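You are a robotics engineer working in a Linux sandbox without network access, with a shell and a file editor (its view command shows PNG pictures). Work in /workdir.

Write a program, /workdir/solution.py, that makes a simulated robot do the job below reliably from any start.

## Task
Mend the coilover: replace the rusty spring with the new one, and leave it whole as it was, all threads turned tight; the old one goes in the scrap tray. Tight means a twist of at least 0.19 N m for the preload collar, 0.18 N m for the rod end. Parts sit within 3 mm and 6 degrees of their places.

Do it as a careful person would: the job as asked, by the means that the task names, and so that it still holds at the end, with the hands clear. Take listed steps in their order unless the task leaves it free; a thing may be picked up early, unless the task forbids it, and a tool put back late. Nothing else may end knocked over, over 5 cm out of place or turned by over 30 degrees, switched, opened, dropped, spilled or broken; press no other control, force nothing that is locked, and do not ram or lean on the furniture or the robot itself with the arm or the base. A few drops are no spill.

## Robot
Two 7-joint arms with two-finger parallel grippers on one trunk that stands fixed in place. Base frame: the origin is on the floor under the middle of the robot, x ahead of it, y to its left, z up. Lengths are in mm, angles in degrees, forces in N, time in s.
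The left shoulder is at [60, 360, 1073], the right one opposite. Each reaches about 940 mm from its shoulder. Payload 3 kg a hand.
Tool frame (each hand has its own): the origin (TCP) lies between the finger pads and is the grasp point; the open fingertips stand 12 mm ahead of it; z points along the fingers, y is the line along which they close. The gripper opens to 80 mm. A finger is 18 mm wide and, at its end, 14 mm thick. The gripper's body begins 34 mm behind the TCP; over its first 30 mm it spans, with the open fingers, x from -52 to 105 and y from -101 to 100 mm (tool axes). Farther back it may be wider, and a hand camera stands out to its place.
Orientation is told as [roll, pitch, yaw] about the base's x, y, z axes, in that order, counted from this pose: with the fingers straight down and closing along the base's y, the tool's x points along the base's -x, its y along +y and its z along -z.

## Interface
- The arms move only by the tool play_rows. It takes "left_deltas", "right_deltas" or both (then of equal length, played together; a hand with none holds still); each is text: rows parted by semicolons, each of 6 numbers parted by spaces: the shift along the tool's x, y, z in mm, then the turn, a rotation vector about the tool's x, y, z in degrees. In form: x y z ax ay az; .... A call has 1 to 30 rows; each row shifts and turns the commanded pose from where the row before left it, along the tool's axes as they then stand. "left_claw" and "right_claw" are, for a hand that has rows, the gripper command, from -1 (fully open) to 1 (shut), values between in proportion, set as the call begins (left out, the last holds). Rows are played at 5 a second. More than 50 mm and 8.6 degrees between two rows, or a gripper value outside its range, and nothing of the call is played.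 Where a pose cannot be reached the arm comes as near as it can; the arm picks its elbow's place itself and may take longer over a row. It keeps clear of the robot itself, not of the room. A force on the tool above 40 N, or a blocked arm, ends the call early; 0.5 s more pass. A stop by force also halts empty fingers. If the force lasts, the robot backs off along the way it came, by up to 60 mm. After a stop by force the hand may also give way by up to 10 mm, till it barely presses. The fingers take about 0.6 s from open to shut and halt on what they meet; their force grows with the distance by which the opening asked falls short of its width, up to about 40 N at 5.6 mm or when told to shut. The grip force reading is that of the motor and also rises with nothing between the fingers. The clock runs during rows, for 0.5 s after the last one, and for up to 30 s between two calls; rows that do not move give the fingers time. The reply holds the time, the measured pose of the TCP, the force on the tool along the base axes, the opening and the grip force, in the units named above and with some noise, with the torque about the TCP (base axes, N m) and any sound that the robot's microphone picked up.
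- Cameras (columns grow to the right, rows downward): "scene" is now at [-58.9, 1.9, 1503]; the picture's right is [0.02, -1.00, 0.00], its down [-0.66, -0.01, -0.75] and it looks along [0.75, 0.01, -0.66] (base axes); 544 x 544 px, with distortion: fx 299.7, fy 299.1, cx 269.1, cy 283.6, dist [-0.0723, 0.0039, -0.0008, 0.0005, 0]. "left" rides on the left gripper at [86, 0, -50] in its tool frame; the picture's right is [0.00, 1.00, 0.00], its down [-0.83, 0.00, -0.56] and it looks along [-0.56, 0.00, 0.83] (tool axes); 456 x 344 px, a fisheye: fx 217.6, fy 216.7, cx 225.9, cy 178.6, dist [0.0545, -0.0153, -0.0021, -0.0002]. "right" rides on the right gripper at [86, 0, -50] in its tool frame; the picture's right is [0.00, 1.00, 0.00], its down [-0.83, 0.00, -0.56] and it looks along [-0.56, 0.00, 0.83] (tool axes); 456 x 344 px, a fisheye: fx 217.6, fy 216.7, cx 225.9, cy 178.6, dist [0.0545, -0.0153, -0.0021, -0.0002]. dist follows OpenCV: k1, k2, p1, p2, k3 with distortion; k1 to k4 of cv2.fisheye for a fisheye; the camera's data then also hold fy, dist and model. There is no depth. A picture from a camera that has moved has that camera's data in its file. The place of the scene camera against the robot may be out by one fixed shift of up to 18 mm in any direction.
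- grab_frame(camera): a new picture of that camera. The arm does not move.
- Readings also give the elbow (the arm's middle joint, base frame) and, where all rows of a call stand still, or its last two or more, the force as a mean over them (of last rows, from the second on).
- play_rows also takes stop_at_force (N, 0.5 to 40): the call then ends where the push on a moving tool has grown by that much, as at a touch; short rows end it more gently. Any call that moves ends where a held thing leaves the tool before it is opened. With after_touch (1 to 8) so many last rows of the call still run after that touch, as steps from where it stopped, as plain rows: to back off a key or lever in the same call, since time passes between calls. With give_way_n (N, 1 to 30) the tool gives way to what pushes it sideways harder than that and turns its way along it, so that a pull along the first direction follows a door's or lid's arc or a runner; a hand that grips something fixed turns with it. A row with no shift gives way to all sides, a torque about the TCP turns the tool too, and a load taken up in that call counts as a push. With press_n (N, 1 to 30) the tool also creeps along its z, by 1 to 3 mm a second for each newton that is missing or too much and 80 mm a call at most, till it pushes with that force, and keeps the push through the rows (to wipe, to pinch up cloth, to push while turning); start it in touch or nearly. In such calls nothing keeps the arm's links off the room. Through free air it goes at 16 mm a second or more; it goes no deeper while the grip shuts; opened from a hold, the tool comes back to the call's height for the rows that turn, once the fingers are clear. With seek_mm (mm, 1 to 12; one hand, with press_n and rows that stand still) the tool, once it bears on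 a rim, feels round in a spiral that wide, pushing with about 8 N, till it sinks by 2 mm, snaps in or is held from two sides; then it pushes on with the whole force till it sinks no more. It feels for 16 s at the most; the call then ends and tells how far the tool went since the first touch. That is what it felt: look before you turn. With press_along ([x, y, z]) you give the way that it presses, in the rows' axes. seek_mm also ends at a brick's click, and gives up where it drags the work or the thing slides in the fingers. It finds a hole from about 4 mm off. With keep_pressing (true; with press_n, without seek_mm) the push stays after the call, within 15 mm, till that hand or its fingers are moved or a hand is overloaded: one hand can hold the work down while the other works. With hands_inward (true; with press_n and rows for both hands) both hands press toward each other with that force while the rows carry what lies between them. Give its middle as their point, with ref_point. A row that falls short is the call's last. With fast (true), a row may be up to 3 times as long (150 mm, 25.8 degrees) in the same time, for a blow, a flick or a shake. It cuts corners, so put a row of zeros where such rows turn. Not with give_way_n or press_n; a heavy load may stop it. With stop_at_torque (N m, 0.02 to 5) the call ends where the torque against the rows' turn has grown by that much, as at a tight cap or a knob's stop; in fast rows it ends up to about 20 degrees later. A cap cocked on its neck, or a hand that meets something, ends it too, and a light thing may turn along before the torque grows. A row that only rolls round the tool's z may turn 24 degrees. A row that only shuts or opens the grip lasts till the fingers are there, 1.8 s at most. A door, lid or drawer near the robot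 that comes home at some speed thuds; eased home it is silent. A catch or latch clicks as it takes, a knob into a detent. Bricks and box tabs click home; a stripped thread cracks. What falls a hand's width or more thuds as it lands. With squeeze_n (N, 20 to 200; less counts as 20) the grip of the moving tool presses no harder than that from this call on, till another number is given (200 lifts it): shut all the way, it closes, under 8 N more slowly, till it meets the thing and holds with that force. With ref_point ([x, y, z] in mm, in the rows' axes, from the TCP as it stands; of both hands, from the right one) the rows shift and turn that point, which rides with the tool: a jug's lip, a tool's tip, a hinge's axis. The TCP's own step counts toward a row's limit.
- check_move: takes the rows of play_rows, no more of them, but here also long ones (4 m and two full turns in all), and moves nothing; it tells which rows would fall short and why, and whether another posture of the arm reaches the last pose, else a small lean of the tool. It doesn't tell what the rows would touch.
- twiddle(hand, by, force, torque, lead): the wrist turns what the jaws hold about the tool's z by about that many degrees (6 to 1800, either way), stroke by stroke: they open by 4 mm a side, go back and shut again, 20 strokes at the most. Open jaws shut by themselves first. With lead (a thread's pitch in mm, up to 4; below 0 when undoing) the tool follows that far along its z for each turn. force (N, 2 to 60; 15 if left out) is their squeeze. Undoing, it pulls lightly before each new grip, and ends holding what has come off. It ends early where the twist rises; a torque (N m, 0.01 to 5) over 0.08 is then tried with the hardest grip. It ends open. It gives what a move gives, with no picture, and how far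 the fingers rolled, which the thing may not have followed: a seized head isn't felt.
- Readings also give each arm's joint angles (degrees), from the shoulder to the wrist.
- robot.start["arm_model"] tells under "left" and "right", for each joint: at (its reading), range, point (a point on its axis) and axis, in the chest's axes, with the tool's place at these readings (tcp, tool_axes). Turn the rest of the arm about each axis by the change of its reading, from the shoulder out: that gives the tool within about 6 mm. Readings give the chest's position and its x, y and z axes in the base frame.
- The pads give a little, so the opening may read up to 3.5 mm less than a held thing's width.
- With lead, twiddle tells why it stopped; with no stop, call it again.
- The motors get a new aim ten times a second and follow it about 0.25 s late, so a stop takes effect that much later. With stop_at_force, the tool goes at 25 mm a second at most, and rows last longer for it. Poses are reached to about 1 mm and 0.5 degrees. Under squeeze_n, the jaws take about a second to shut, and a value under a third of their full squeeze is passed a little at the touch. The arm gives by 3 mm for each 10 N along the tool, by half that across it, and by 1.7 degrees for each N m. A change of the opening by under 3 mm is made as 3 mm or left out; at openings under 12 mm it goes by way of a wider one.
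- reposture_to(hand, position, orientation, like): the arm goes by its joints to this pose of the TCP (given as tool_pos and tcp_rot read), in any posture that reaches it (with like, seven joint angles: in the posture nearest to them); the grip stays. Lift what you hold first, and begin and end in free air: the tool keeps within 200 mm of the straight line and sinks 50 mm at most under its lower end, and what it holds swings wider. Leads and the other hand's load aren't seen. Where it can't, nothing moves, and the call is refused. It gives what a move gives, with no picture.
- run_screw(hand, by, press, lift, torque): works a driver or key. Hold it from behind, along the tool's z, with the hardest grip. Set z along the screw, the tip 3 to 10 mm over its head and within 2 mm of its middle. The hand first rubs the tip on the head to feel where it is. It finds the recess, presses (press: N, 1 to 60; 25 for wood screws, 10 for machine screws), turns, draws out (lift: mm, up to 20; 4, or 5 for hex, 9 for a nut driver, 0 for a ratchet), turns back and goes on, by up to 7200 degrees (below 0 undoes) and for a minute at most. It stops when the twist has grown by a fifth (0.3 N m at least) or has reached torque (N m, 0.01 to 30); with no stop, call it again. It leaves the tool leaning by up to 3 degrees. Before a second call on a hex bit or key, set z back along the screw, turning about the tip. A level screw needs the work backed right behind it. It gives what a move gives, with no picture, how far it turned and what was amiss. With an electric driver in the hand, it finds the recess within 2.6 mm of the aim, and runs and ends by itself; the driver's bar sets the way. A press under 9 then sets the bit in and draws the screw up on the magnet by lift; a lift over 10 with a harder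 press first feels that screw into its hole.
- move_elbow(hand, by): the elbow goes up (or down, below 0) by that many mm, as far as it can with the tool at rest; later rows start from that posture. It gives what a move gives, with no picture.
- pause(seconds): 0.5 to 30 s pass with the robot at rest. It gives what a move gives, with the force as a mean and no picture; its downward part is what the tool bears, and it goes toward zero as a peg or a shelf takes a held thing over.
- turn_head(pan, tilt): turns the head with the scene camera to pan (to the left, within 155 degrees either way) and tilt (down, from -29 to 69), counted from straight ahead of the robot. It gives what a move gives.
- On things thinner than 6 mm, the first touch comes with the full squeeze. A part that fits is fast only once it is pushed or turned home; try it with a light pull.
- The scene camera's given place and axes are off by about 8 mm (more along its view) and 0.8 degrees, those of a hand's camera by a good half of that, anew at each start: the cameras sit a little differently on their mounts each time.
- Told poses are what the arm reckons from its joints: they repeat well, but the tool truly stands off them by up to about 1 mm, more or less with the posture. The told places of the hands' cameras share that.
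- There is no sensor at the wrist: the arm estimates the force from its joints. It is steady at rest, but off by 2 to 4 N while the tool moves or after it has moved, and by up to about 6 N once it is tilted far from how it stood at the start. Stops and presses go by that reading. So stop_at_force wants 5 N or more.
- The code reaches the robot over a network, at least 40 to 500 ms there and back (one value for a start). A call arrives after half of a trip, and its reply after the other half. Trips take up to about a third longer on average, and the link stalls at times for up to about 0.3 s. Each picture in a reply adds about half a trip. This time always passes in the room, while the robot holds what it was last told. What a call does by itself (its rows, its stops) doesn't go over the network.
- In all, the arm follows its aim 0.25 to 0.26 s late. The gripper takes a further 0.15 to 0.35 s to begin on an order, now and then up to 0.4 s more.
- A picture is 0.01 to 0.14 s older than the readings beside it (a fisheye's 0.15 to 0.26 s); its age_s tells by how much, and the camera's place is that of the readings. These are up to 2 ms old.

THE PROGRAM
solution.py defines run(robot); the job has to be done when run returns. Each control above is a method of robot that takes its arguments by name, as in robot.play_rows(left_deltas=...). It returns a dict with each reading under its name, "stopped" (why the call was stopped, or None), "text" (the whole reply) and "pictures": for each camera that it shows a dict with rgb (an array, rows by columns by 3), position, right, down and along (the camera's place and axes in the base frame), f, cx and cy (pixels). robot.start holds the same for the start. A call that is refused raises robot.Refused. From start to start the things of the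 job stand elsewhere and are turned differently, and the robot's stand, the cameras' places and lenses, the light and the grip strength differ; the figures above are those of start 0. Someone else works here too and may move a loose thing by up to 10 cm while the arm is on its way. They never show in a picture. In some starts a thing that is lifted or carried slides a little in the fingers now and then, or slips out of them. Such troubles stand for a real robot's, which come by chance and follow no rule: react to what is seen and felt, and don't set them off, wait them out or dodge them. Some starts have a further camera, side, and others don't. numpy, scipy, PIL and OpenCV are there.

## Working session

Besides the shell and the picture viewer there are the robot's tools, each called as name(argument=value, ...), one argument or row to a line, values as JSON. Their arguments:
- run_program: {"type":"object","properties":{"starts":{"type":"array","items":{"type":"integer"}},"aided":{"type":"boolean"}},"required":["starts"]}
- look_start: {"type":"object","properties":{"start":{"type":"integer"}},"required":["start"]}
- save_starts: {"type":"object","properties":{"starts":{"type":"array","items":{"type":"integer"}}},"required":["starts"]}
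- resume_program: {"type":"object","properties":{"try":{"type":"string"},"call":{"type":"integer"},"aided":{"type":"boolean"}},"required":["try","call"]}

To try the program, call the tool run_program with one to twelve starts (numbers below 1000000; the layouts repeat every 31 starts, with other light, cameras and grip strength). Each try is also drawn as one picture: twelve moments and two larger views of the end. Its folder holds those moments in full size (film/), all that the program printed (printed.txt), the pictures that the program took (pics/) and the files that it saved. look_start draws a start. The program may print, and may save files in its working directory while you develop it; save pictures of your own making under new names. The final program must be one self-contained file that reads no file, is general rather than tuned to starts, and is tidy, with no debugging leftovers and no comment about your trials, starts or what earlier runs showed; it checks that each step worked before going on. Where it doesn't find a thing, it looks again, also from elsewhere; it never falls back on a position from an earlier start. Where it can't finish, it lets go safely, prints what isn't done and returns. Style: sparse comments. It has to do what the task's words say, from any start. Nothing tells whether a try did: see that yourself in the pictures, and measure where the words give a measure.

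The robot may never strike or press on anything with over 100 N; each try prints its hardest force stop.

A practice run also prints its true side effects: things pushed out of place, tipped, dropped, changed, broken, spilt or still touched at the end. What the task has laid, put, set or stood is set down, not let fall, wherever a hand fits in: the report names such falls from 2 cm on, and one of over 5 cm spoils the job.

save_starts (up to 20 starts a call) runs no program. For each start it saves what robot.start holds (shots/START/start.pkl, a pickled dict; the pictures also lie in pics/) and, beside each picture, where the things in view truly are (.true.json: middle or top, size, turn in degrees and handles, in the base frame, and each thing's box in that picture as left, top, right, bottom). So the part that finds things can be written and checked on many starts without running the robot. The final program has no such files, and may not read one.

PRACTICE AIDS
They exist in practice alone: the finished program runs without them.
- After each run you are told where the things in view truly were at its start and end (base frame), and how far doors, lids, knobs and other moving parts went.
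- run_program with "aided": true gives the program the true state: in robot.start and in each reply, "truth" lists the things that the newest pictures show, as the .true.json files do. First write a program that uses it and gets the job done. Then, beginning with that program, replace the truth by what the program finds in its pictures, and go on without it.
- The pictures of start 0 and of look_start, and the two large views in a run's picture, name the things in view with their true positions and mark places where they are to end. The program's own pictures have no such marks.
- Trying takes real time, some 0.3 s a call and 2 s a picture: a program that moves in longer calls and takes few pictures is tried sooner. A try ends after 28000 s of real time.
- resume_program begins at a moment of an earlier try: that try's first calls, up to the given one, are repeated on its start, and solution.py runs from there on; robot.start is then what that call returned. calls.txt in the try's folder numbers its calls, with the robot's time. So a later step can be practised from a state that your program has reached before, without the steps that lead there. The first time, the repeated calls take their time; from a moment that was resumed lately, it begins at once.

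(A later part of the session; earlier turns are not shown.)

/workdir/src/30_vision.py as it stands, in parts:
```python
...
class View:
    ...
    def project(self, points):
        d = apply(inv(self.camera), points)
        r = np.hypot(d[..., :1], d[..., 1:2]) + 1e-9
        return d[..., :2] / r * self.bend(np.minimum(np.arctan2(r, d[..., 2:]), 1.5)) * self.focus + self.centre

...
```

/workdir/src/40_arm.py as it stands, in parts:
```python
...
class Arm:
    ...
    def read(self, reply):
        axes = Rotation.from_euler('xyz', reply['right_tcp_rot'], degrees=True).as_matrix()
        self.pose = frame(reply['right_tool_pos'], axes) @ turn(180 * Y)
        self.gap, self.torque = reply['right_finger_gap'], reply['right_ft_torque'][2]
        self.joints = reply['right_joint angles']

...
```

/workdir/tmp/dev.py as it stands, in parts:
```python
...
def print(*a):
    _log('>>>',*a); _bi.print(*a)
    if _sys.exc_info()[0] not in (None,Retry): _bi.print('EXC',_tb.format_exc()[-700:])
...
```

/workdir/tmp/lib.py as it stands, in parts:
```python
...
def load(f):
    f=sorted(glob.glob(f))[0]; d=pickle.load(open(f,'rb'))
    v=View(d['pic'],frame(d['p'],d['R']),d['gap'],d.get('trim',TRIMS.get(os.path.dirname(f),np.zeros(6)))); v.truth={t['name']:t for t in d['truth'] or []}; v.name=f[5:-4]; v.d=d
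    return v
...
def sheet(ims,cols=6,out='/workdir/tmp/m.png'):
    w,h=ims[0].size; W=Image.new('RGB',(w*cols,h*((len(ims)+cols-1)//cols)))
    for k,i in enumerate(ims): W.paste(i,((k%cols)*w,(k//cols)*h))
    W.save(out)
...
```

```bash
cd /workdir && cat src/70_steps.py; cat tmp/build.py; cat tmp/dev.py; cat tmp/x_resume.py; cat tmp/lg.sh; cat tmp/ed.py
```

```text
class Mechanic(Handler):
    """The steps of the repair."""

    def __init__(self, robot):
        super().__init__(robot)
        self.views = []

    def stow_left_arm(self):
        here = frame(self.robot.start['left_tool_pos']) @ turn(180 * Y)
        step = apply(inv(here), [480, 380, 1200]) / 10
        self.robot.play_rows(left_deltas=rows_text([[*step, 0, 0, 0]] * 10))

    def find_seat(self, views):
        """The spring seat, told from other gold things by the rusty spring under it."""
        model = MODELS[SEAT]
        layers = [np.dstack([view.colours['gold'] * view.clear, view.clear]) for view in views]
        places = grid(range(500, 980, 8), range(-700, 200, 8), range(820, 1040, 8))
        for T in search(model, [np.eye(4)], places, views, layers):
            T, quality = fit(model, T, views, 4 * np.eye(3))
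            below = at(T) - np.outer(range(20, 90, 5), Z)
            if quality > 0.15 and max(sample(view.colours['rust'], view.project(below)).mean() for view in views) > 0.3:
                return T

    def add_view(self, T):
        if self.arm.can([T]):
            self.arm.move(T, gap=80)
            self.views.append(self.arm.look())

    def recalibrate(self):
        trim = calibrate(self.views)
        if trim is None:
            raise Retry('the pictures have too little in common to calibrate the camera')
        self.arm.trim = trim

    def survey(self):
        self.bench, self.views, seat = None, [], None
        for y, yaw, lean in ((-420, 75, 20), (-250, 10, 0), (-60, -55, 20), (-560, 0, 10), (60, 40, 10), (-300, 10, 30)):
            self.add_view(hand([640, y, 1120], yaw, lean))
            if len(self.views) >= 3:
                self.recalibrate()
                seat = self.find_seat(self.views)
                if seat is not None:
                    break
        else:
            raise Retry('the coilover is nowhere to be seen')
        wide, ahead = len(self.views), bearing(at(seat) - SHOULDER)
        for yaw, lean in ((0, 30), (160, 0), (80, 0), (-90, 0)):
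            self.add_view(within_reach(hand(at(seat) + 95 * Z, ahead + yaw, lean) @ frame(-lean * Z), 3))
        self.recalibrate()
        self.bench = self.lay_out(seat, self.views[wide:])
        error = self.feel_height()
        self.arm.trim[:3] -= error * (inv(self.views[0].told) @ self.views[0].tool)[:3, 2]
        for view in self.views:
            view.adjust(self.arm.trim)
        level = self.bench.level + error
        self.bench = self.lay_out(raised(self.bench.where[SEAT], error), self.views[wide:])
        self.bench.rig[2, 3] = level
        self.heading = bearing(self.bench.where[END][:, 0])
        self.bench.chart(self.views)
        for name in (NEW, TRAY):
            if not self.recognise(name, self.views[:wide]):
                self.locate(name)

    def lay_out(self, seat, near):
        seat, quality = fit(MODELS[SEAT], seat, near, 3 * np.eye(3), reaches=(12, 4, 3))
        if len(near) < 2 or quality < 0.15:
            raise Retry('the coilover cannot be seen from close by')
        rigs = [raised(seat, -HOME[SEAT]) @ turn(a * Z) for a in range(-90, 90, 15)]
        bench = Bench(max((fit(PLATE, T, self.views, [], [6 * Z], (8, 3)) for T in rigs), key=itemgetter(1))[0])
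        end, quality = bench.on_axis(END, [bench.home(END)], near)
        if quality < 0.25:
            raise Retry('the rod end cannot be made out')
        bench.where.update({SEAT: seat, END: end, OLD: bench.home(OLD)})
        return bench

    def feel_height(self):
        """Touch the top of the rod end; how far that stands over its home."""
        place = apply(self.bench.home(END), 2 * MODELS[END].middle)
        top = hand(place + FINGERTIP * Z, bearing(place - SHOULDER))
        self.go(raised(top, 20), 0)
        if self.feel(raised(top, -8)):
            self.lose(END)
            raise Retry('the rod end is not on the rod')
        height = self.arm.pose[2, 3] - top[2, 3]
        self.move(raised(self.arm.pose, 20))
        return height

    def eye_pose(self, height, yaw):
        """The tool pose that grips the rod end when it stands this high over its home."""
        return hand(at(self.bench.home(END)) + (height + FITTING[END][0].pose[2, 3]) * Z, yaw)

    def eye_yaw(self, heading, low):
        """The tool yaw that meets the eye's faces, within half a turn above this twist of the wrist."""
        low += middle_yaw(at(self.bench.rig))
        return low + (heading - low) % 180

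    def reach_eye(self, low):
        """Grip the rod end on the rod, noting its height over its home and the tool's yaw."""
        where = self.bench.where
        self.height = self.feel_height()
        where[END][2, 3] = self.bench.home(END)[2, 3] + self.height
        self.yaw = self.eye_yaw(bearing(where[END][:, 0]), low)
        self.go(self.eye_pose(self.height + 40, self.yaw), 40)
        self.confirm(END)
        self.yaw += wrap(bearing(where[END][:, 0]) - self.yaw, 180)
        self.move(self.eye_pose(self.height + 30, self.yaw))
        if not self.feel(self.eye_pose(self.height, self.yaw)):
            raise Retry('the fingers do not get down to the rod end')
        self.grip_eye()

    def grip_eye(self):
        self.arm.jaws(0)
        if not 9 < self.arm.gap < 13.5:
            raise Retry('the fingers did not close on the faces of the rod end')

    def wind_up(self, way, needed):
        """Take a new grip on the eye unless the wrist can turn this far already; how far it can then turn."""
        room = TWIST - way * (self.yaw - middle_yaw(at(self.bench.rig)))
        if room >= needed:
            return room
        self.move(self.eye_pose(self.height, self.yaw), gap=40)
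        self.arm.roll(-180 * way, rise=0)
        self.yaw -= 180 * way
        self.grip_eye()
        return room + 180

    def turn_eye(self, angle, **stops):
        """Screw the gripped rod end, stroke by stroke; whether it went all the way."""
        way, done = np.sign(angle), True
        while done and abs(angle) > 0.5:
            stroke = way * min(abs(angle), self.wind_up(way, min(abs(angle), 40)))
            done = self.arm.roll(stroke, **stops)
            if not done:
                stroke += wrap(bearing(-self.arm.pose[:, 0]) - self.yaw - stroke)
            self.yaw, self.height, angle = self.yaw + stroke, self.height + stroke / 360 * PITCH, angle - stroke
        return done

    def is_caught(self):
        """Raise the gripped rod end a little; whether the damper, which stands loose, rises with it."""
        arm = self.arm
        before = arm.look()
        arm.play([[0, 0, -3.5, 0, 0, 0]] * 2 + 2 * arm.REST)
        self.check_grip()
        seat = before.clear * before.cover([apply(self.bench.home(SEAT), ring(32, 10))], 8)
        change = abs(arm.look().colours['gold'] - before.colours['gold']) > 0.6
        caught = (seat * change).sum() < 0.03 * (seat * before.colours['gold']).sum()
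        if caught:
            arm.play([[0, 0, 3.5, 0, 0, 0]] * 2)
        return caught

    def is_off(self, name):
        self.locate(name)
        return not self.bench.on_damper(self.bench.where[name])

    def remove_end(self):
        if self.is_off(END):
            return
        self.reach_eye(-TWIST)
        self.turn_eye(max((THREAD - self.height) / PITCH * 360 - 110, 0))
        for _ in range(6):
            self.turn_eye(self.wind_up(1, 130))  # in one stroke, so that the grip never opens on a free part
            if not self.is_caught():
                break
        else:
            raise Retry('the rod end does not come off')
        del self.bench.where[END]
        self.held, self.hold, self.width = END, inv(FITTING[END][0].pose), FITTING[END][0].width
        self.sighting = self.gauge(self.hold, self.arm.look())
        self.lift_off()
        self.set_down(self.parking(END))

    def shake_off(self, is_down, wiggles):
        """Raise the held part a little, and wiggle it for as long as the part below it comes along."""
        start = self.arm.pose
        for wiggle in [[8 * Z]] + wiggles:
            self.move(*[frame(shift) @ start for shift in wiggle], step=6)
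            self.move(raised(start, 16), step=6)
            if is_down():
                return
        self.feel(start)
        self.release()
        raise Retry('two parts stay stuck together')

    def spring_is_down(self, before):
        """Whether the top coil, which lay against the held seat in the view before, has left it."""
        coil, seat = (before.cover([apply(before.tool @ self.hold, points)]) for points in (drum(26, -2, 6), MODELS[SEAT].points))
        change = abs(np.log(self.arm.look().smooth.mean(2) / before.smooth.mean(2))) > 0.4
        return np.average(change, weights=before.clear * coil * (1 - seat)) > 0.2

    def remove_seat(self):
        if self.is_off(SEAT):
            return
        goals = self.parking(SEAT)
        self.take(SEAT, goals)
        if self.bench.on_damper(self.part):
            before, across = self.arm.look(), np.outer([1, -1, 1, -1, 0], self.arm.pose[:3, 1])
            self.shake_off(lambda: self.spring_is_down(before), [size * across + 11 * Z for size in (4, 5, 6, 8)])
        self.lift_off()
        self.set_down(goals)

    def guide_is_down(self):
        """Whether the white guide, and not the red collar, shows beneath the raised spring."""
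        view = self.arm.look()
        top = view.project(apply(self.bench.home(OLD), [ring(radius, -1.5, 72) for radius in (21, 23, 25)]))
        shown = sample(view.clear * (1 - view.cover([apply(self.part, drum(28.5, -3, 40))])), top)
        white, red = ((shown * sample(view.colours[colour], top)).sum() for colour in ('steel', 'red'))
        return white > 3 * red + 0.2 * shown.sum()

    def in_tray(self, T):
        return (abs(apply(inv(self.bench.where[TRAY]) @ T, MODELS[OLD].hull))[:, :2] < [60, 85]).all()

    def tray_goals(self):
        tray = self.bench.where[TRAY]
        spots = sorted(apply(tray, grid([-14, 0, 14], [-36, -18, 0, 18, 36], [3])),
                       key=lambda p: norm(p - SHOULDER) + 0.02 * norm(p - at(tray)) ** 2)
        others = cKDTree(self.bench.obstacles(OLD).data[:, :2])
        spot = max(spots, key=lambda p: min(others.query(p[:2])[0], 38))
        return [frame(spot) @ turn(a * Z) for a in AROUND]

    def scrap_spring(self):
        if self.is_off(OLD) and self.in_tray(self.bench.where[OLD]):
            return
        self.locate(TRAY)
        self.take(OLD, self.tray_goals())
        if self.bench.on_damper(self.part):
            sizes = (2, 18), (2.5, 12), (3, 20), (3.5, 8), (4, 16)
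            self.shake_off(self.guide_is_down, [ring(radius, level, 4)[[0, 2, 1, 3] * 2] for radius, level in sizes])
        self.lift_off()
        self.carry(self.tray_goals())
        if not self.recognise(TRAY, [self.arm.look()]):
            self.lose(TRAY)
            self.locate(TRAY)
        self.set_down(self.tray_goals())
        self.confirm(OLD)
        if not self.in_tray(self.bench.where[OLD]):
            raise Retry('the rusty spring is not in the tray')

    def is_home(self, name):
        T = self.bench.where[name]
        ways_up = [T] if name == SEAT else [T, T @ MODELS[name].flip]
        return min(apart(name, T, self.bench.home(name)) for T in ways_up) < 4

    def slide_on(self, name):
        """Fit a part that drops over the damper's rod."""
        bench = self.bench
        self.locate(name)
        if self.is_home(name):
            return
        goals = [bench.home(name) @ turn(a * Z) for a in AROUND]
        self.take(name, goals)
        self.lift_off()
        goal = self.carry(goals)
        if name == SEAT and self.width > 50:  # fingers on its rim would meet the spring
            goal = raised(goal, 19)
        if name == NEW and self.lower(goal, -25) < 27:
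            self.has_slid()
        for shift in np.r_[[0 * Z], ring(1.5, 0, 4), ring(3, 0, 6, 30)]:
            self.move(frame(shift + (self.part[2, 3] - goal[2, 3] + 1) * Z) @ goal @ inv(self.hold))
            if self.lower(frame(shift) @ goal) < 1.5:
                break
            if self.has_slid():
                raise Retry(f'the {name} slid in the fingers')
        else:
            raise Retry(f'the {name} does not go down to its place')
        self.release()
        self.confirm(name)
        if not self.is_home(name):
            raise Retry(f'the {name} does not sit in its place')

    def start_end(self):
        """Set the rod end on the rod and turn it until the thread has caught."""
        bench, arm = self.bench, self.arm
        yaw = self.eye_yaw(self.heading + CLAMPING, -30)
        goals = [self.eye_pose(THREAD, yaw) @ inv(g.pose) for g in FITTING[END]]
        self.take(END, goals)
        self.lift_off()
        goal = self.carry(goals)
        if self.slid:
            raise Retry('the rod end slid in the fingers')
        seat, _ = fit(MODELS[SEAT], bench.where[SEAT], [arm.look()], [X, Y])
        for shift in np.r_[[0 * Z] * 2, ring(1.5, 0, 4)] + (at(seat) - at(goal)) * [1, 1, 0]:
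            self.move(frame(shift + 6 * Z) @ goal @ inv(self.hold))
            if abs(self.lower(frame(shift) @ goal) - 0.5) < 2.5 and not self.has_slid():
                angle = -min(twist_of(arm.pose) + TWIST, 200)
                arm.play([[0, 0, 1.5, 0, 0, 0]])
                arm.roll(angle, step=12)
                self.check_grip()
                if self.is_caught():
                    return self.release()
            self.move(raised(arm.pose, 6))
            if self.has_slid() or self.slid:
                break
        raise Retry('the thread of the rod end does not catch')

    def feel_twist(self):
        """Turn the rod end on by 12 degrees; how much more twist that takes than the same turn with open jaws."""
        arm, torques = self.arm, []
        for _ in range(4):
            self.turn_eye(-3)
            torques.append(arm.torque)
        arm.jaws(40)
        arm.roll(12)
        for _ in range(4):
            arm.roll(-3)
            torques.append(-arm.torque)
        return sum(torques) / 4

    def tighten(self):
        """Screw the rod end down by half turns that end facing as it did before, and by less once it begins to bite."""
        self.reach_eye(TWIST - 180)
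        angle = (self.height - 0.4) / PITCH * 360
        angle += wrap(self.yaw - angle - self.heading + 2, 180)
        for _ in range(12):
            self.turn_eye(-max(angle - 12, 0), stop_at_torque=0.8)
            twist = self.feel_twist()
            if twist > TIGHT:
                break
            angle = 18 if twist > 0.12 else 180
            self.grip_eye()
        else:
            raise Retry('the rod end does not get tight')
        self.bench.where[END] = self.bench.home(END) @ turn((self.yaw - bearing(self.bench.rig[:, 0])) * Z)
        self.arm.rise(45)
        if abs(self.feel_height()) > 1:
            raise Retry('the rod end binds before it is down')

    def refit_end(self):
        if self.is_off(END):
            self.start_end()
        self.tighten()

    def attempt(self, step):
        for again in range(12):
            try:
                if again:
                    self.clear_hand()
                step()
                return True
            except Exception as trouble:
                print(f'Held up: {trouble}.')
        return False

    def withdraw(self):
        """Let go safely and take the hand out of the way."""
        if not self.attempt(self.clear_hand) and self.held:
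            self.arm.move(raised(self.arm.pose, self.bench.level - self.arm.pose[2, 3]), step=4, stop_at_force=6)
            self.release()
        if self.bench:
            self.attempt(lambda: self.travel(hand([560, -300, self.bench.level + 380]), 80))

    def steps(self):
        return [('find the coilover, the new spring and the tray', self.survey),
                ('take off the rod end', self.remove_end),
                ('take off the spring seat', self.remove_seat),
                ('put the rusty spring in the tray', self.scrap_spring),
                ('fit the new spring', lambda: self.slide_on(NEW)),
                ('refit the spring seat', lambda: self.slide_on(SEAT)),
                ('refit and tighten the rod end', self.refit_end)]


def run(robot):
    mechanic = Mechanic(robot)
    mechanic.attempt(mechanic.stow_left_arm)
    steps = mechanic.steps()
    while steps and mechanic.attempt(steps[0][1]):
        steps.pop(0)
    mechanic.withdraw()
    print('Not done: ' + '; '.join(name for name, _ in steps) + '.' if steps else 'The coilover is mended.')
import glob,sys
s=''.join(open(f).read() for f in sorted(glob.glob('/workdir/src/*.py')))
for extra in sys.argv[1:]: s+=open('/workdir/tmp/%s.py'%extra).read()
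open('/workdir/solution.py','w').write(s); exec(compile(s,'solution.py','exec'),{}); print(len(s.split('\n')),'lines')

# ---- dev hooks
import pickle as _pk, sys as _sys, time as _time, traceback as _tb, builtins as _bi
np.set_printoptions(precision=1, suppress=True, linewidth=200)
_N={NEW:'spring',OLD:'rusty spring',SEAT:'top spring seat',END:'rod end',TRAY:'scrap tray'}
class _D: n=0; calls=0; t=0; truth={}; f=None; m=None; last=None
def _log(*a):
    if _D.f is None: _D.f=open('log.txt','w')
    _bi.print('[%3d %5.0f]'%(_D.calls,_D.t),*a,file=_D.f,flush=True)
def print(*a):
    _log('>>>',*a); _bi.print(*a)
    if _sys.exc_info()[0] not in (None,Retry): _bi.print('EXC',_tb.format_exc()[-700:])
def _ps(name,T):
    if T is None: return 'None'
    c=apply(T,MODELS[name].middle); s='%s yaw %.0f tilt %.0f'%(c,bearing(T[:,0]),tilt(T)); t=_D.truth.get(_N[name])
    return s+(' ERR %s (yaw %.0f tilt %d)'%(c-t['centre'],t['yaw'],t['tilt']) if t else '')
class _Robot:
    def __init__(s,r): s._r=r; s.start=r.start; s.Refused=r.Refused
    def __getattr__(s,k):
        def f(**kw):
            _D.calls+=1; r=getattr(s._r,k)(**kw); _D.t=r.get('time',_D.t)
            if k=='grab_frame': _D.raw=r.get('truth'); _D.truth={t['name']:t for t in r.get('truth') or []}
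            elif k=='check_move':
                if 'every row' not in r['text']: _log('   check:',r['text'][:170])
            else:
                _D.last=r
                ex=[l[:110] for l in r['text'].split('\n') if not l.startswith(('left_','right_','chest','head','time','right joints','left joints'))]
                _log('     .',r['right_tool_pos'],r['right_tcp_rot'],'F',r['right_contact_force'],'Tz',r['right_ft_torque'][2],'gap',r['right_finger_gap'],'q',np.rint(r['right_joint angles']).astype(int),*ex)
            return r
        return f
def _wrap(cls,name,after=None,before=None):
    f=getattr(cls,name)
    def g(self,*a,**k):
        if before: _log(name,before(self,*a))
        r=f(self,*a,**k)
        if after: _log('  ',name,after(self,r,*a))
        return r
    setattr(cls,name,g)
def _saved(s,v):
    _D.n+=1; fr=_sys._getframe(2); tag='%03d_%s'%(_D.n,fr.f_code.co_name)
    _pk.dump(dict(pic=v.picture,truth=_D.raw,p=at(s.pose),R=s.pose[:3,:3],gap=s.gap,trim=s.trim),open(tag+'.pkl','wb')); return tag
_wrap(Arm,'look',_saved)
_wrap(Bench,'on_axis',lambda s,r,n,*a:'%s q %.2f %s'%(n,r[1],_ps(n,r[0])))
_wrap(Bench,'on_bench',lambda s,r,n,*a:'%s q %.2f %s'%(n,r[1],_ps(n,r[0])))
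_wrap(Bench,'free_spot',lambda s,r,*a:r)
_m=Bench.match
def _match(s,n,T,v):
    r=_m(s,n,T,v)
    if _sys._getframe(1).f_code.co_name not in ('on_bench','<genexpr>'): _log('   match %s q %.2f %s'%(n,r[1],_ps(n,r[0])))
    return r
Bench.match=_match
_g=Handler.gauge
def _gauge(s,h,v,doubt=1):
    r=_g(s,h,v,doubt)
    if doubt==1: _log('   gauge q %.2f'%r[1],at(r[0]),'turn',turn_of(r[0]@inv(h)),_ps(s.held,v.tool@r[0]))
    return r
Handler.gauge=_gauge
_wrap(Handler,'has_slid',lambda s,r:'%s hold %s %s'%(r,at(s.hold),_ps(s.held,s.part)))
_wrap(Handler,'lower',lambda s,r,*a:'%.1f'%r)
_wrap(Handler,'close_on',before=lambda s,n,g:'%s grasp %s lean %.0f twist %.0f'%(n,at(g.pose),180-tilt(s.arm.pose),twist_of(s.arm.pose)))
_wrap(Mechanic,'recalibrate',lambda s,r:str(np.round(s.arm.trim,2).tolist()))
_wrap(Mechanic,'feel_height',lambda s,r:'%.1f'%r)
_wrap(Mechanic,'feel_twist',lambda s,r:'%.2f yaw %.0f h %.2f'%(r,s.yaw,s.height))
_wrap(Mechanic,'is_caught',lambda s,r:r)
_wrap(Mechanic,'guide_is_down',lambda s,r:(r,_D.truth.get('spring guide',{}).get('centre')))
_sd=Mechanic.spring_is_down
def _spring_is_down(s,before):
    a=np.average
    def avg(*x,**k): r=a(*x,**k); _log('   band change %.2f'%r); return r
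    np.average=avg
    try: r=_sd(s,before)
    finally: np.average=a
    _log('   spring_is_down',r,_D.truth.get('rusty spring',{}).get('centre')); return r
Mechanic.spring_is_down=_spring_is_down
def _state(m,tag):
    d={k:v for k,v in m.__dict__.items() if k not in('robot','arm','views','bench')}
    _pk.dump((d,m.bench and {k:(np.float32(v) if k in('cells','space') else v) for k,v in m.bench.__dict__.items()},m.arm.trim),open('state_%s.pk'%tag,'wb'))
_at=Mechanic.attempt
def _attempt(s,step):
    _D.m=s; _log('=====STEP',getattr(step,'__name__','')); _state(s,'%03d'%_D.calls); return _at(s,step)
Mechanic.attempt=_attempt
_run=run
def run(robot):
    try: _run(_Robot(robot))
    except Exception: print(_tb.format_exc()[-900:])
    _log('END cpu %.0f'%_time.process_time())

def _restore(robot,path):
    m=Mechanic(robot); d,b,trim=_pk.load(open(path,'rb')); m.__dict__.update(d); m.bench=Bench(b['rig']); m.bench.__dict__.update(b); m.arm.trim=trim; return m
#!/bin/bash
# lg.sh run from to [all]
awk -v a=$2 -v b=$3 '{n=substr($0,2,3)+0} n>=a && n<=b' runs/$1/log.txt | { if [ -z "$4" ]; then grep -v '\]      \.'; else cat; fi; } | sed 's/stopped in row/STOP/; s/(right hand): //; s/ \+/ /g' | cut -c1-185
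def edit(p,*pairs):
    """(old,new) or (from,upto,new)"""
    p='/workdir/'+p; s=open(p).read()
    for a,b,*c in pairs:
        if c: i=s.index(a); j=s.index(b,i) if b else len(s); s=s[:i]+c[0]+s[j:]
        else: assert s.count(a)==1,(a,s.count(a)); s=s.replace(a,b)
    open(p,'w').write(s)
```

```bash
cd /workdir && ls runs | tail -12 && cat tmp/lib.py && cat tmp/x_lab.py && bash tmp/lg.sh 037_start33 260 420 | head -120
```

```text
034_start2
034_start4
035_start1
036_start1
037_start31
037_start33
037_start35
037_start37
037_start38
037_start40
037_start41
037_start46
import glob,pickle,sys,os,time
for _f in sorted(glob.glob('/workdir/src/*.py')): exec(compile(open(_f).read(),_f,'exec'))
from PIL import Image,ImageDraw
np.set_printoptions(precision=2,suppress=True,linewidth=200)
NAMES={NEW:'spring',OLD:'rusty spring',SEAT:'top spring seat',END:'rod end',TRAY:'scrap tray','guide':'spring guide','damper':'damper'}
TRIMS=pickle.load(open('/workdir/tmp/trims.pkl','rb')) if os.path.exists('/workdir/tmp/trims.pkl') else {}
def load(f):
    f=sorted(glob.glob(f))[0]; d=pickle.load(open(f,'rb'))
    v=View(d['pic'],frame(d['p'],d['R']),d['gap'],d.get('trim',TRIMS.get(os.path.dirname(f),np.zeros(6)))); v.truth={t['name']:t for t in d['truth'] or []}; v.name=f[5:-4]; v.d=d
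    return v
def true(v,name):
    t=v.truth.get(NAMES[name])
    return t and (np.array(t['centre']),t['yaw'],t['tilt'])
def overlay(v,model,T,size=310,text='',count=None):
    P,_=outline(model,T,at(v.camera),count or 100+len(model.shells[0])); uv=v.project(P)
    c=(uv.max(0)+uv.min(0))/2; h=max((uv.max(0)-uv.min(0)).max()/2*1.15,12)+4; s=size/2/h
    M=np.array([[-s,0,size/2+s*c[0]],[0,-s,size/2+s*c[1]]])
    im=cv2.warpAffine(np.asarray(v.picture['rgb']),M,(size,size),flags=cv2.INTER_CUBIC)
    ok=sample(v.clear,uv)>.99
    for q,o in zip(uv@M[:,:2].T+M[:,2],ok): cv2.circle(im,(int(round(q[0])),int(round(q[1]))),1,(0,255,0) if o else (255,0,255),-1)
    i=Image.fromarray(im); ImageDraw.Draw(i).text((3,3),v.name+'\n'+text,fill=(0,255,255)); return i
def sheet(ims,cols=6,out='/workdir/tmp/m.png'):
    w,h=ims[0].size; W=Image.new('RGB',(w*cols,h*((len(ims)+cols-1)//cols)))
    for k,i in enumerate(ims): W.paste(i,((k%cols)*w,(k//cols)*h))
    W.save(out)
def crop(v,c,mm=34,size=300):
    w=unit(c-at(v.camera)); r=unit(np.cross(w,Z)); dn=np.cross(w,r)
    u,vv=np.meshgrid(np.linspace(-mm,mm,size),np.linspace(-mm,mm,size))
    m=v.project(c+u[...,None]*r+vv[...,None]*dn).astype(np.float32)
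    i=Image.fromarray(cv2.remap(v.rgb,m[...,0],m[...,1],cv2.INTER_CUBIC)); ImageDraw.Draw(i).text((3,3),v.name,fill=(0,255,255)); return i

def _run(robot):
    m=_restore(robot,'/workdir/runs/034_start1/state_201.pk'); m.last_seen[END]=m.bench.where.pop(END)
    for k in range(4):
        try:
            if k: m.clear_hand()
            m.start_end(); break
        except Retry as e: print(e)
[260 382] look 061_confirm
[260 382] on_axis spring seat q 0.45 [ 806.4 -128.8 929.5] yaw 17 tilt 0 ERR [-1.6 1.2 0.5] (yaw -98 tilt 0)
[260 382] =====STEP refit_end
[263 386] close_on rod end grasp [ 0. 0. 31.5] lean 0 twist -47
[264 386] look 062_confirm
[264 386] match rod end q 0.37 [630.7 22.2 760.6] yaw 36 tilt 0 ERR [-0.3 1.2 -0.4] (yaw -150 tilt 0)
[267 390] look 063_confirm
[267 390] match rod end q 0.30 [630.8 22.1 760.6] yaw 31 tilt 0 ERR [-0.2 1.1 -0.4] (yaw -150 tilt 0)
[271 394] look 064_close_on
[271 394] gauge q 0.43 [ 1.1 0.9 31.2] turn [-0. 0.9 -0. ] [629.6 22.7 761.4] yaw 31 tilt 1 ERR [-0.4 0.7 0.4] (yaw -149 tilt 0)
[275 401] >>> Held up: the rod end slipped out of the fingers.
[280 406] look 065_locate
[283 409] look 066_locate
[283 409] on_bench rod end q 0.35 [751.4 7.3 750.2] yaw -161 tilt 78 ERR [ 3.4 5.3 -10.8] (yaw 4 tilt 159)
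[287 418] look 067_bears_out
[287 418] match rod end q 0.27 [752.4 5.4 750.2] yaw -170 tilt 78 ERR [ 4.4 3.4 -10.8] (yaw 4 tilt 159)
[287 418] on_bench rod end q 0.33 [755.9 9.6 750.3] yaw 20 tilt 78 ERR [ 7.9 7.6 -10.7] (yaw 4 tilt 159)
[287 418] free_spot [ 690. -310. 739.2]
[287 418] free_spot [ 690. -310. 739.2]
[297 451] look 068_locate
[300 454] look 069_locate
[300 454] on_bench rod end q 0.39 [779.7 1.3 760.2] yaw 73 tilt 0 ERR [-0.3 1.3 -1.8] (yaw 0 tilt 173)
[303 461] look 070_bears_out
[303 461] match rod end q 0.30 [782.7 2.9 760.2] yaw 64 tilt 0 ERR [ 2.7 2.9 -1.8] (yaw 0 tilt 173)
[303 461] free_spot [ 690. -310. 739.2]
[303 461] free_spot [ 690. -310. 739.2]
[303 461] >>> Held up: no grip on the rod end is within reach.
[308 470] look 071_locate
[311 473] look 072_locate
[311 473] on_bench rod end q 0.38 [784.7 6.2 749.4] yaw -163 tilt 78 ERR [ 4.7 6.2 -12.6] (yaw 0 tilt 173)
[315 485] look 073_bears_out
[315 485] match rod end q 0.18 [786.7 2.1 749.4] yaw -166 tilt 78 ERR [ 6.7 2.1 -12.6] (yaw 0 tilt 173)
[315 485] on_bench rod end q 0.30 [ 503.3 -167.2 760.6] yaw 19 tilt 0 ERR [-276.7 -167.2 -1.4] (yaw 0 tilt 173)
[318 491] look 074_locate
[318 491] on_bench rod end q 0.39 [ 502.5 -261.1 760.7] yaw 89 tilt 0 ERR [-277.5 -261.1 -1.3] (yaw 0 tilt 173)
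[322 498] look 075_bears_out
[322 498] match rod end q 0.07 [ 507.3 -258.9 760.7] yaw 88 tilt 0 ERR [-272.7 -258.9 -1.3] (yaw 0 tilt 173)
[322 498] on_bench rod end q 0.35 [ 765.2 -413. 746.4] yaw -43 tilt 96 ERR [ -14.8 -413. -15.6] (yaw 0 tilt 173)
[322 498] free_spot [ 690. -310. 739.2]
[325 504] close_on rod end grasp [ 0. 9.6 29.9] lean 34 twist 9
[331 514] look 076_bears_out
[331 514] match rod end q 0.06 [ 759.4 -414.3 746.4] yaw -45 tilt 96 ERR [ -20.6 -414.3 -15.6] (yaw 0 tilt 173)
[331 514] on_bench rod end q 0.25 [ 781.1 -183.7 746.4] yaw -115 tilt 96 ERR [ 1.1 -183.7 -15.6] (yaw 0 tilt 173)
[331 514] >>> Held up: the fingers do not get down to the rod end.
[336 520] look 077_locate
[339 523] look 078_locate
[339 523] on_bench rod end q 0.34 [ 504.8 -439.1 749.9] yaw -90 tilt 78 ERR [-275.2 -439.1 -12.1] (yaw 0 tilt 173)
[343 532] look 079_bears_out
[343 532] match rod end q 0.10 [ 501.4 -435.6 749.9] yaw -88 tilt 78 ERR [-278.6 -435.6 -12.1] (yaw 0 tilt 173)
[343 532] on_bench rod end q 0.31 [ 772.7 -427.5 746.4] yaw 44 tilt 96 ERR [ -7.3 -427.5 -15.6] (yaw 0 tilt 173)
[346 537] look 080_locate
[346 537] on_bench rod end q 0.27 [ 503.8 -319.7 760.3] yaw 90 tilt 0 ERR [-276.2 -319.7 -1.7] (yaw 0 tilt 173)
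[349 544] look 081_locate
[349 544] on_bench rod end q 0.27 [ 504.5 -315. 749.5] yaw 90 tilt 78 ERR [-275.5 -315. -12.5] (yaw 0 tilt 173)
[352 552] look 082_locate
[352 552] on_bench rod end q 0.27 [ 501.8 -367.1 760.8] yaw 98 tilt 0 ERR [-278.2 -367.1 -1.2] (yaw 0 tilt 173)
[355 558] look 083_locate
[355 558] on_bench rod end q 0.28 [ 792.7 -808.7 750.9] yaw 167 tilt 78 ERR [ 12.7 -808.7 -11.1] (yaw 0 tilt 173)
[358 565] look 084_locate
[358 565] on_bench rod end q 0.33 [ 505.2 -386.3 750.2] yaw 92 tilt 78 ERR [-274.8 -386.3 -11.8] (yaw 0 tilt 173)
[362 574] look 085_bears_out
[362 574] match rod end q 0.11 [ 500.2 -387.1 750.2] yaw 86 tilt 78 ERR [-279.8 -387.1 -11.8] (yaw 0 tilt 173)
[362 574] on_bench rod end q 0.38 [ 773.4 -415.1 746.4] yaw 162 tilt 96 ERR [ -6.6 -415.1 -15.6] (yaw 0 tilt 173)
[362 574] free_spot [ 690. -310. 739.2]
[365 583] close_on rod end grasp [ 0. 9.6 29.9] lean 34 twist -147
[371 593] look 086_bears_out
[371 593] match rod end q 0.17 [ 772.9 -413.9 746.4] yaw 174 tilt 96 ERR [ -7.1 -413.9 -15.6] (yaw 0 tilt 173)
[371 593] on_bench rod end q 0.26 [ 766.7 -184.2 746.4] yaw 114 tilt 96 ERR [ -13.3 -184.2 -15.6] (yaw 0 tilt 173)
[371 593] >>> Held up: the fingers do not get down to the rod end.
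[376 600] look 087_locate
[379 603] look 088_locate
[379 603] on_bench rod end q 0.36 [ 501.2 -366.4 746.6] yaw -159 tilt 96 ERR [-278.8 -366.4 -15.4] (yaw 0 tilt 173)
[383 611] look 089_bears_out
[383 611] match rod end q 0.08 [ 495.2 -365.4 746.6] yaw -158 tilt 96 ERR [-284.8 -365.4 -15.4] (yaw 0 tilt 173)
[383 611] on_bench rod end q 0.50 [ 735.7 -124.5 750.3] yaw -121 tilt 78 ERR [ -44.3 -124.5 -11.7] (yaw 0 tilt 173)
[383 611] free_spot [ 690. -310. 739.2]
[383 611] free_spot [ 690. -310. 739.2]
[393 633] look 090_locate
[396 636] look 091_locate
[396 636] on_bench rod end q 0.35 [ 505.7 -286.6 750.4] yaw -92 tilt 78 ERR [-274.3 -286.6 -11.6] (yaw 0 tilt 173)
[400 644] look 092_bears_out
[400 644] match rod end q 0.12 [ 500.5 -284.1 750.4] yaw -83 tilt 78 ERR [-279.5 -284.1 -11.6] (yaw 0 tilt 173)
[400 644] on_bench rod end q 0.59 [707. 78. 750.3] yaw 68 tilt 78 ERR [-73. 78. -11.7] (yaw 0 tilt 173)
[400 644] free_spot [ 690. -310. 739.2]
[400 644] free_spot [ 690. -310. 739.2]
[410 665] look 093_locate
[413 668] look 094_locate
[413 668] on_bench rod end q 0.33 [ 505.2 -173. 750.3] yaw -92 tilt 78 ERR [-274.8 -173. -11.7] (yaw 0 tilt 173)
[417 676] look 095_bears_out
[417 676] match rod end q 0.11 [ 502.5 -176.5 750.3] yaw -88 tilt 78 ERR [-277.5 -176.5 -11.7] (yaw 0 tilt 173)
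[417 676] on_bench rod end q 0.38 [ 785. -399.7 746.4] yaw 76 tilt 96 ERR [ 5. -399.7 -15.6] (yaw 0 tilt 173)
[417 676] free_spot [ 690. -310. 739.2]
[420 684] close_on rod end grasp [ 0. 7. 30.3] lean 0 twist -53
```

```bash
cd /workdir && cat > tmp/t13.py <<'E'
exec(open('/workdir/tmp/lib.py').read())
ims=[]
for f,c in (('089_bears_out',[735.7,-124.5,750.3]),('092_bears_out',[707,78,750.3]),('075_bears_out',[765.2,-413,746.4]),('064_close_on',None)):
    v=load('runs/037_start33/%s.pkl'%f); im=cv2.resize(v.rgb,None,fx=1.5,fy=1.5,interpolation=cv2.INTER_CUBIC)
    cs=cv2.findContours(np.uint8(cv2.resize(v.clear,None,fx=1.5,fy=1.5)>.5),cv2.RETR_LIST,cv2.CHAIN_APPROX_NONE)[0]; cv2.drawContours(im,cs,-1,(0,255,0),1)
    if c: cv2.circle(im,tuple(int(x*1.5) for x in v.project(np.array([c]))[0]),8,(255,0,255),1)
    print(f,v.gap); ims.append(Image.fromarray(im))
sheet(ims,2)
E
python3 tmp/t13.py
```

```text
089_bears_out 79.8
092_bears_out 79.5
075_bears_out 80.0
064_close_on 11.0
```

View /workdir/tmp/m.png

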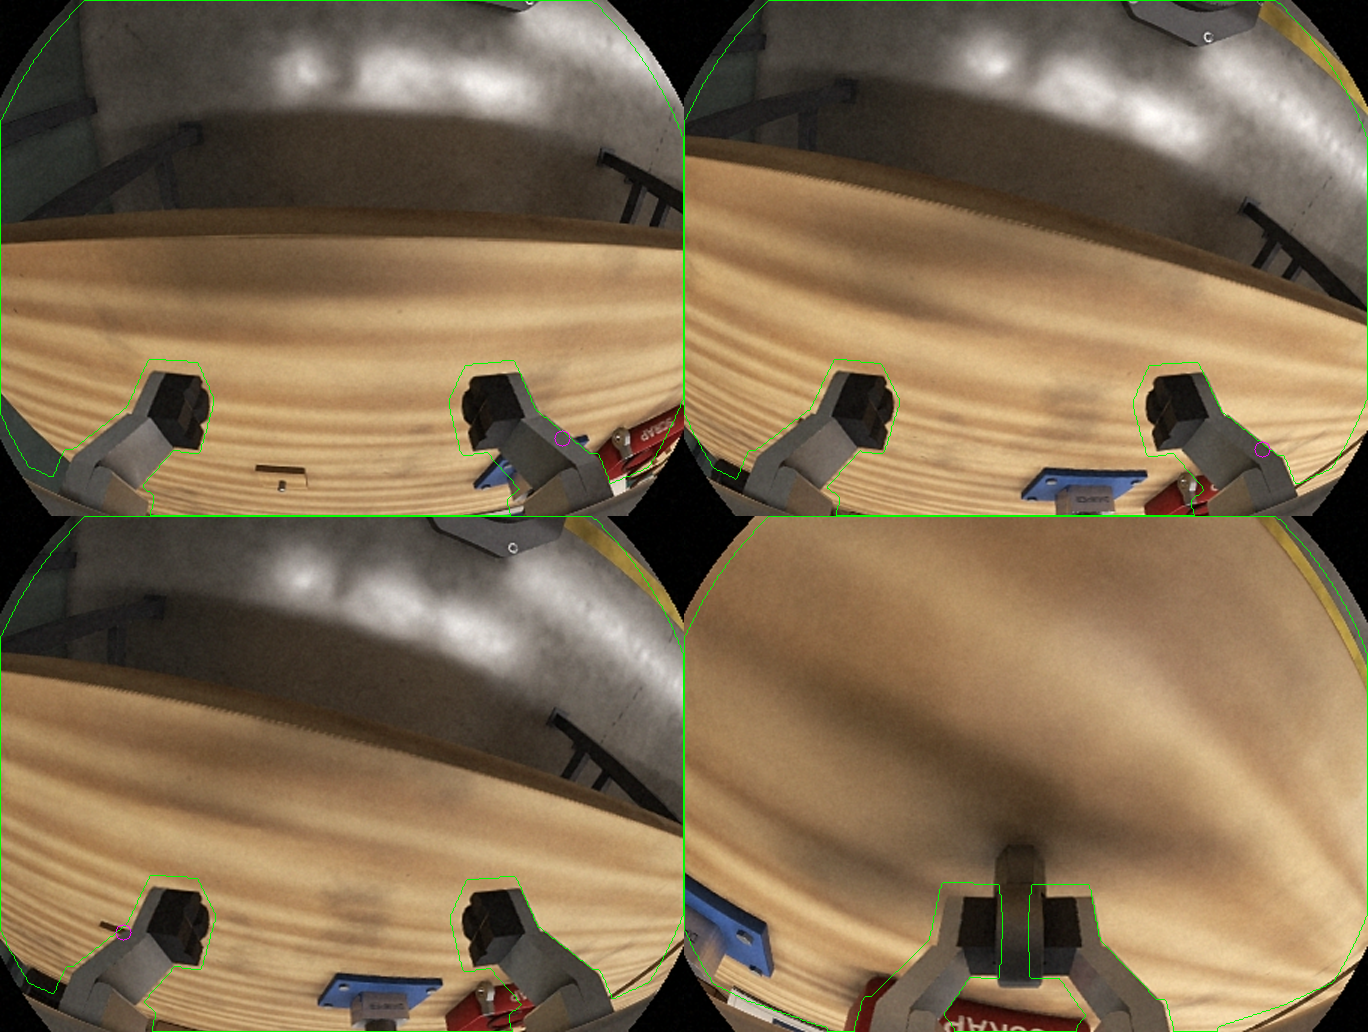

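```bash
cd /workdir && cat tmp/t9.py; nproc
```

```text
import sys,glob
src=''.join(open(f).read() for f in sorted(glob.glob('/workdir/src/*.py')))
exec(open('/workdir/tmp/lib.py').read())
var=sys.argv[1]
if 'f' in var: src=src.replace("[[drum(7.8, 0, 16, 6, 30)], [EYE]]","[[drum(7.8, 0, 16, 6, 30)], [EYE], [EYE[EYE[:, 1] > 0]], [EYE[EYE[:, 1] < 0]]]")
if 'm' in var: src=src.replace("found[:16]","found[:40]").replace("[:5 if coil else 16]","[:5 if coil else 40]").replace("headings = 360 if name == END else","headings = (360 if tilt(rest) else 180) if name == END else")
exec(src); cv2.setNumThreads(1)
R=pickle.load(open('tmp/endbench.pk','rb')); M=MODELS[END]; out={0:[],1:[]}; t0=time.process_time()
for fs,t,d,vis,c in R:
    if len(fs)==1 and not(d[0]<160 and vis[0]>0): continue
    run=os.path.dirname(fs[0]); n=[int(l[1:4]) for l in open(run+'/log.txt') if os.path.basename(fs[-1])[:-4] in l][0]
    st=[s for s in sorted(glob.glob(run+'/state_*.pk')) if int(s[-6:-3])<n][-1]
    _,bb,trim=pickle.load(open(st,'rb')); b=Bench(bb['rig']); b.__dict__.update(bb); b.where.pop(END,None)
    views=[load(f) for f in fs]; C=[]; om=b.match
    def match(n,T,v):
        T,q=om(n,T,v); C.append((q,T)); return T,q
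    b.match=match; T,q=b.on_bench(END,views)
    rest=M.rests[1 if t['tilt']>90 else 2]
    G,gq=max((om(END,frame([*t['centre'][:2],b.level])@turn((t['yaw']+a)*Z)@rest,views) for a in (0,180)),key=lambda r:r[1])
    good=lambda T:apart(END,T,G)<5 and abs(tilt(T)-tilt(G))<8
    out[len(fs)-1].append((good(T),q,gq,max([x[0] for x in C if not good(x[1])]+[0])))
for k,o in out.items():
    o=np.array(o,float); print(var,k+1,'views: right %d of %d'%(o[:,0].sum(),len(o)),'true q',np.percentile(o[:,2],[0,10,50]),'wrong',np.percentile(o[:,3],[50,90,100]),'margin',np.percentile(o[:,2]-o[:,3],[0,10,25,50]))
print('cpu',time.process_time()-t0)
2
```

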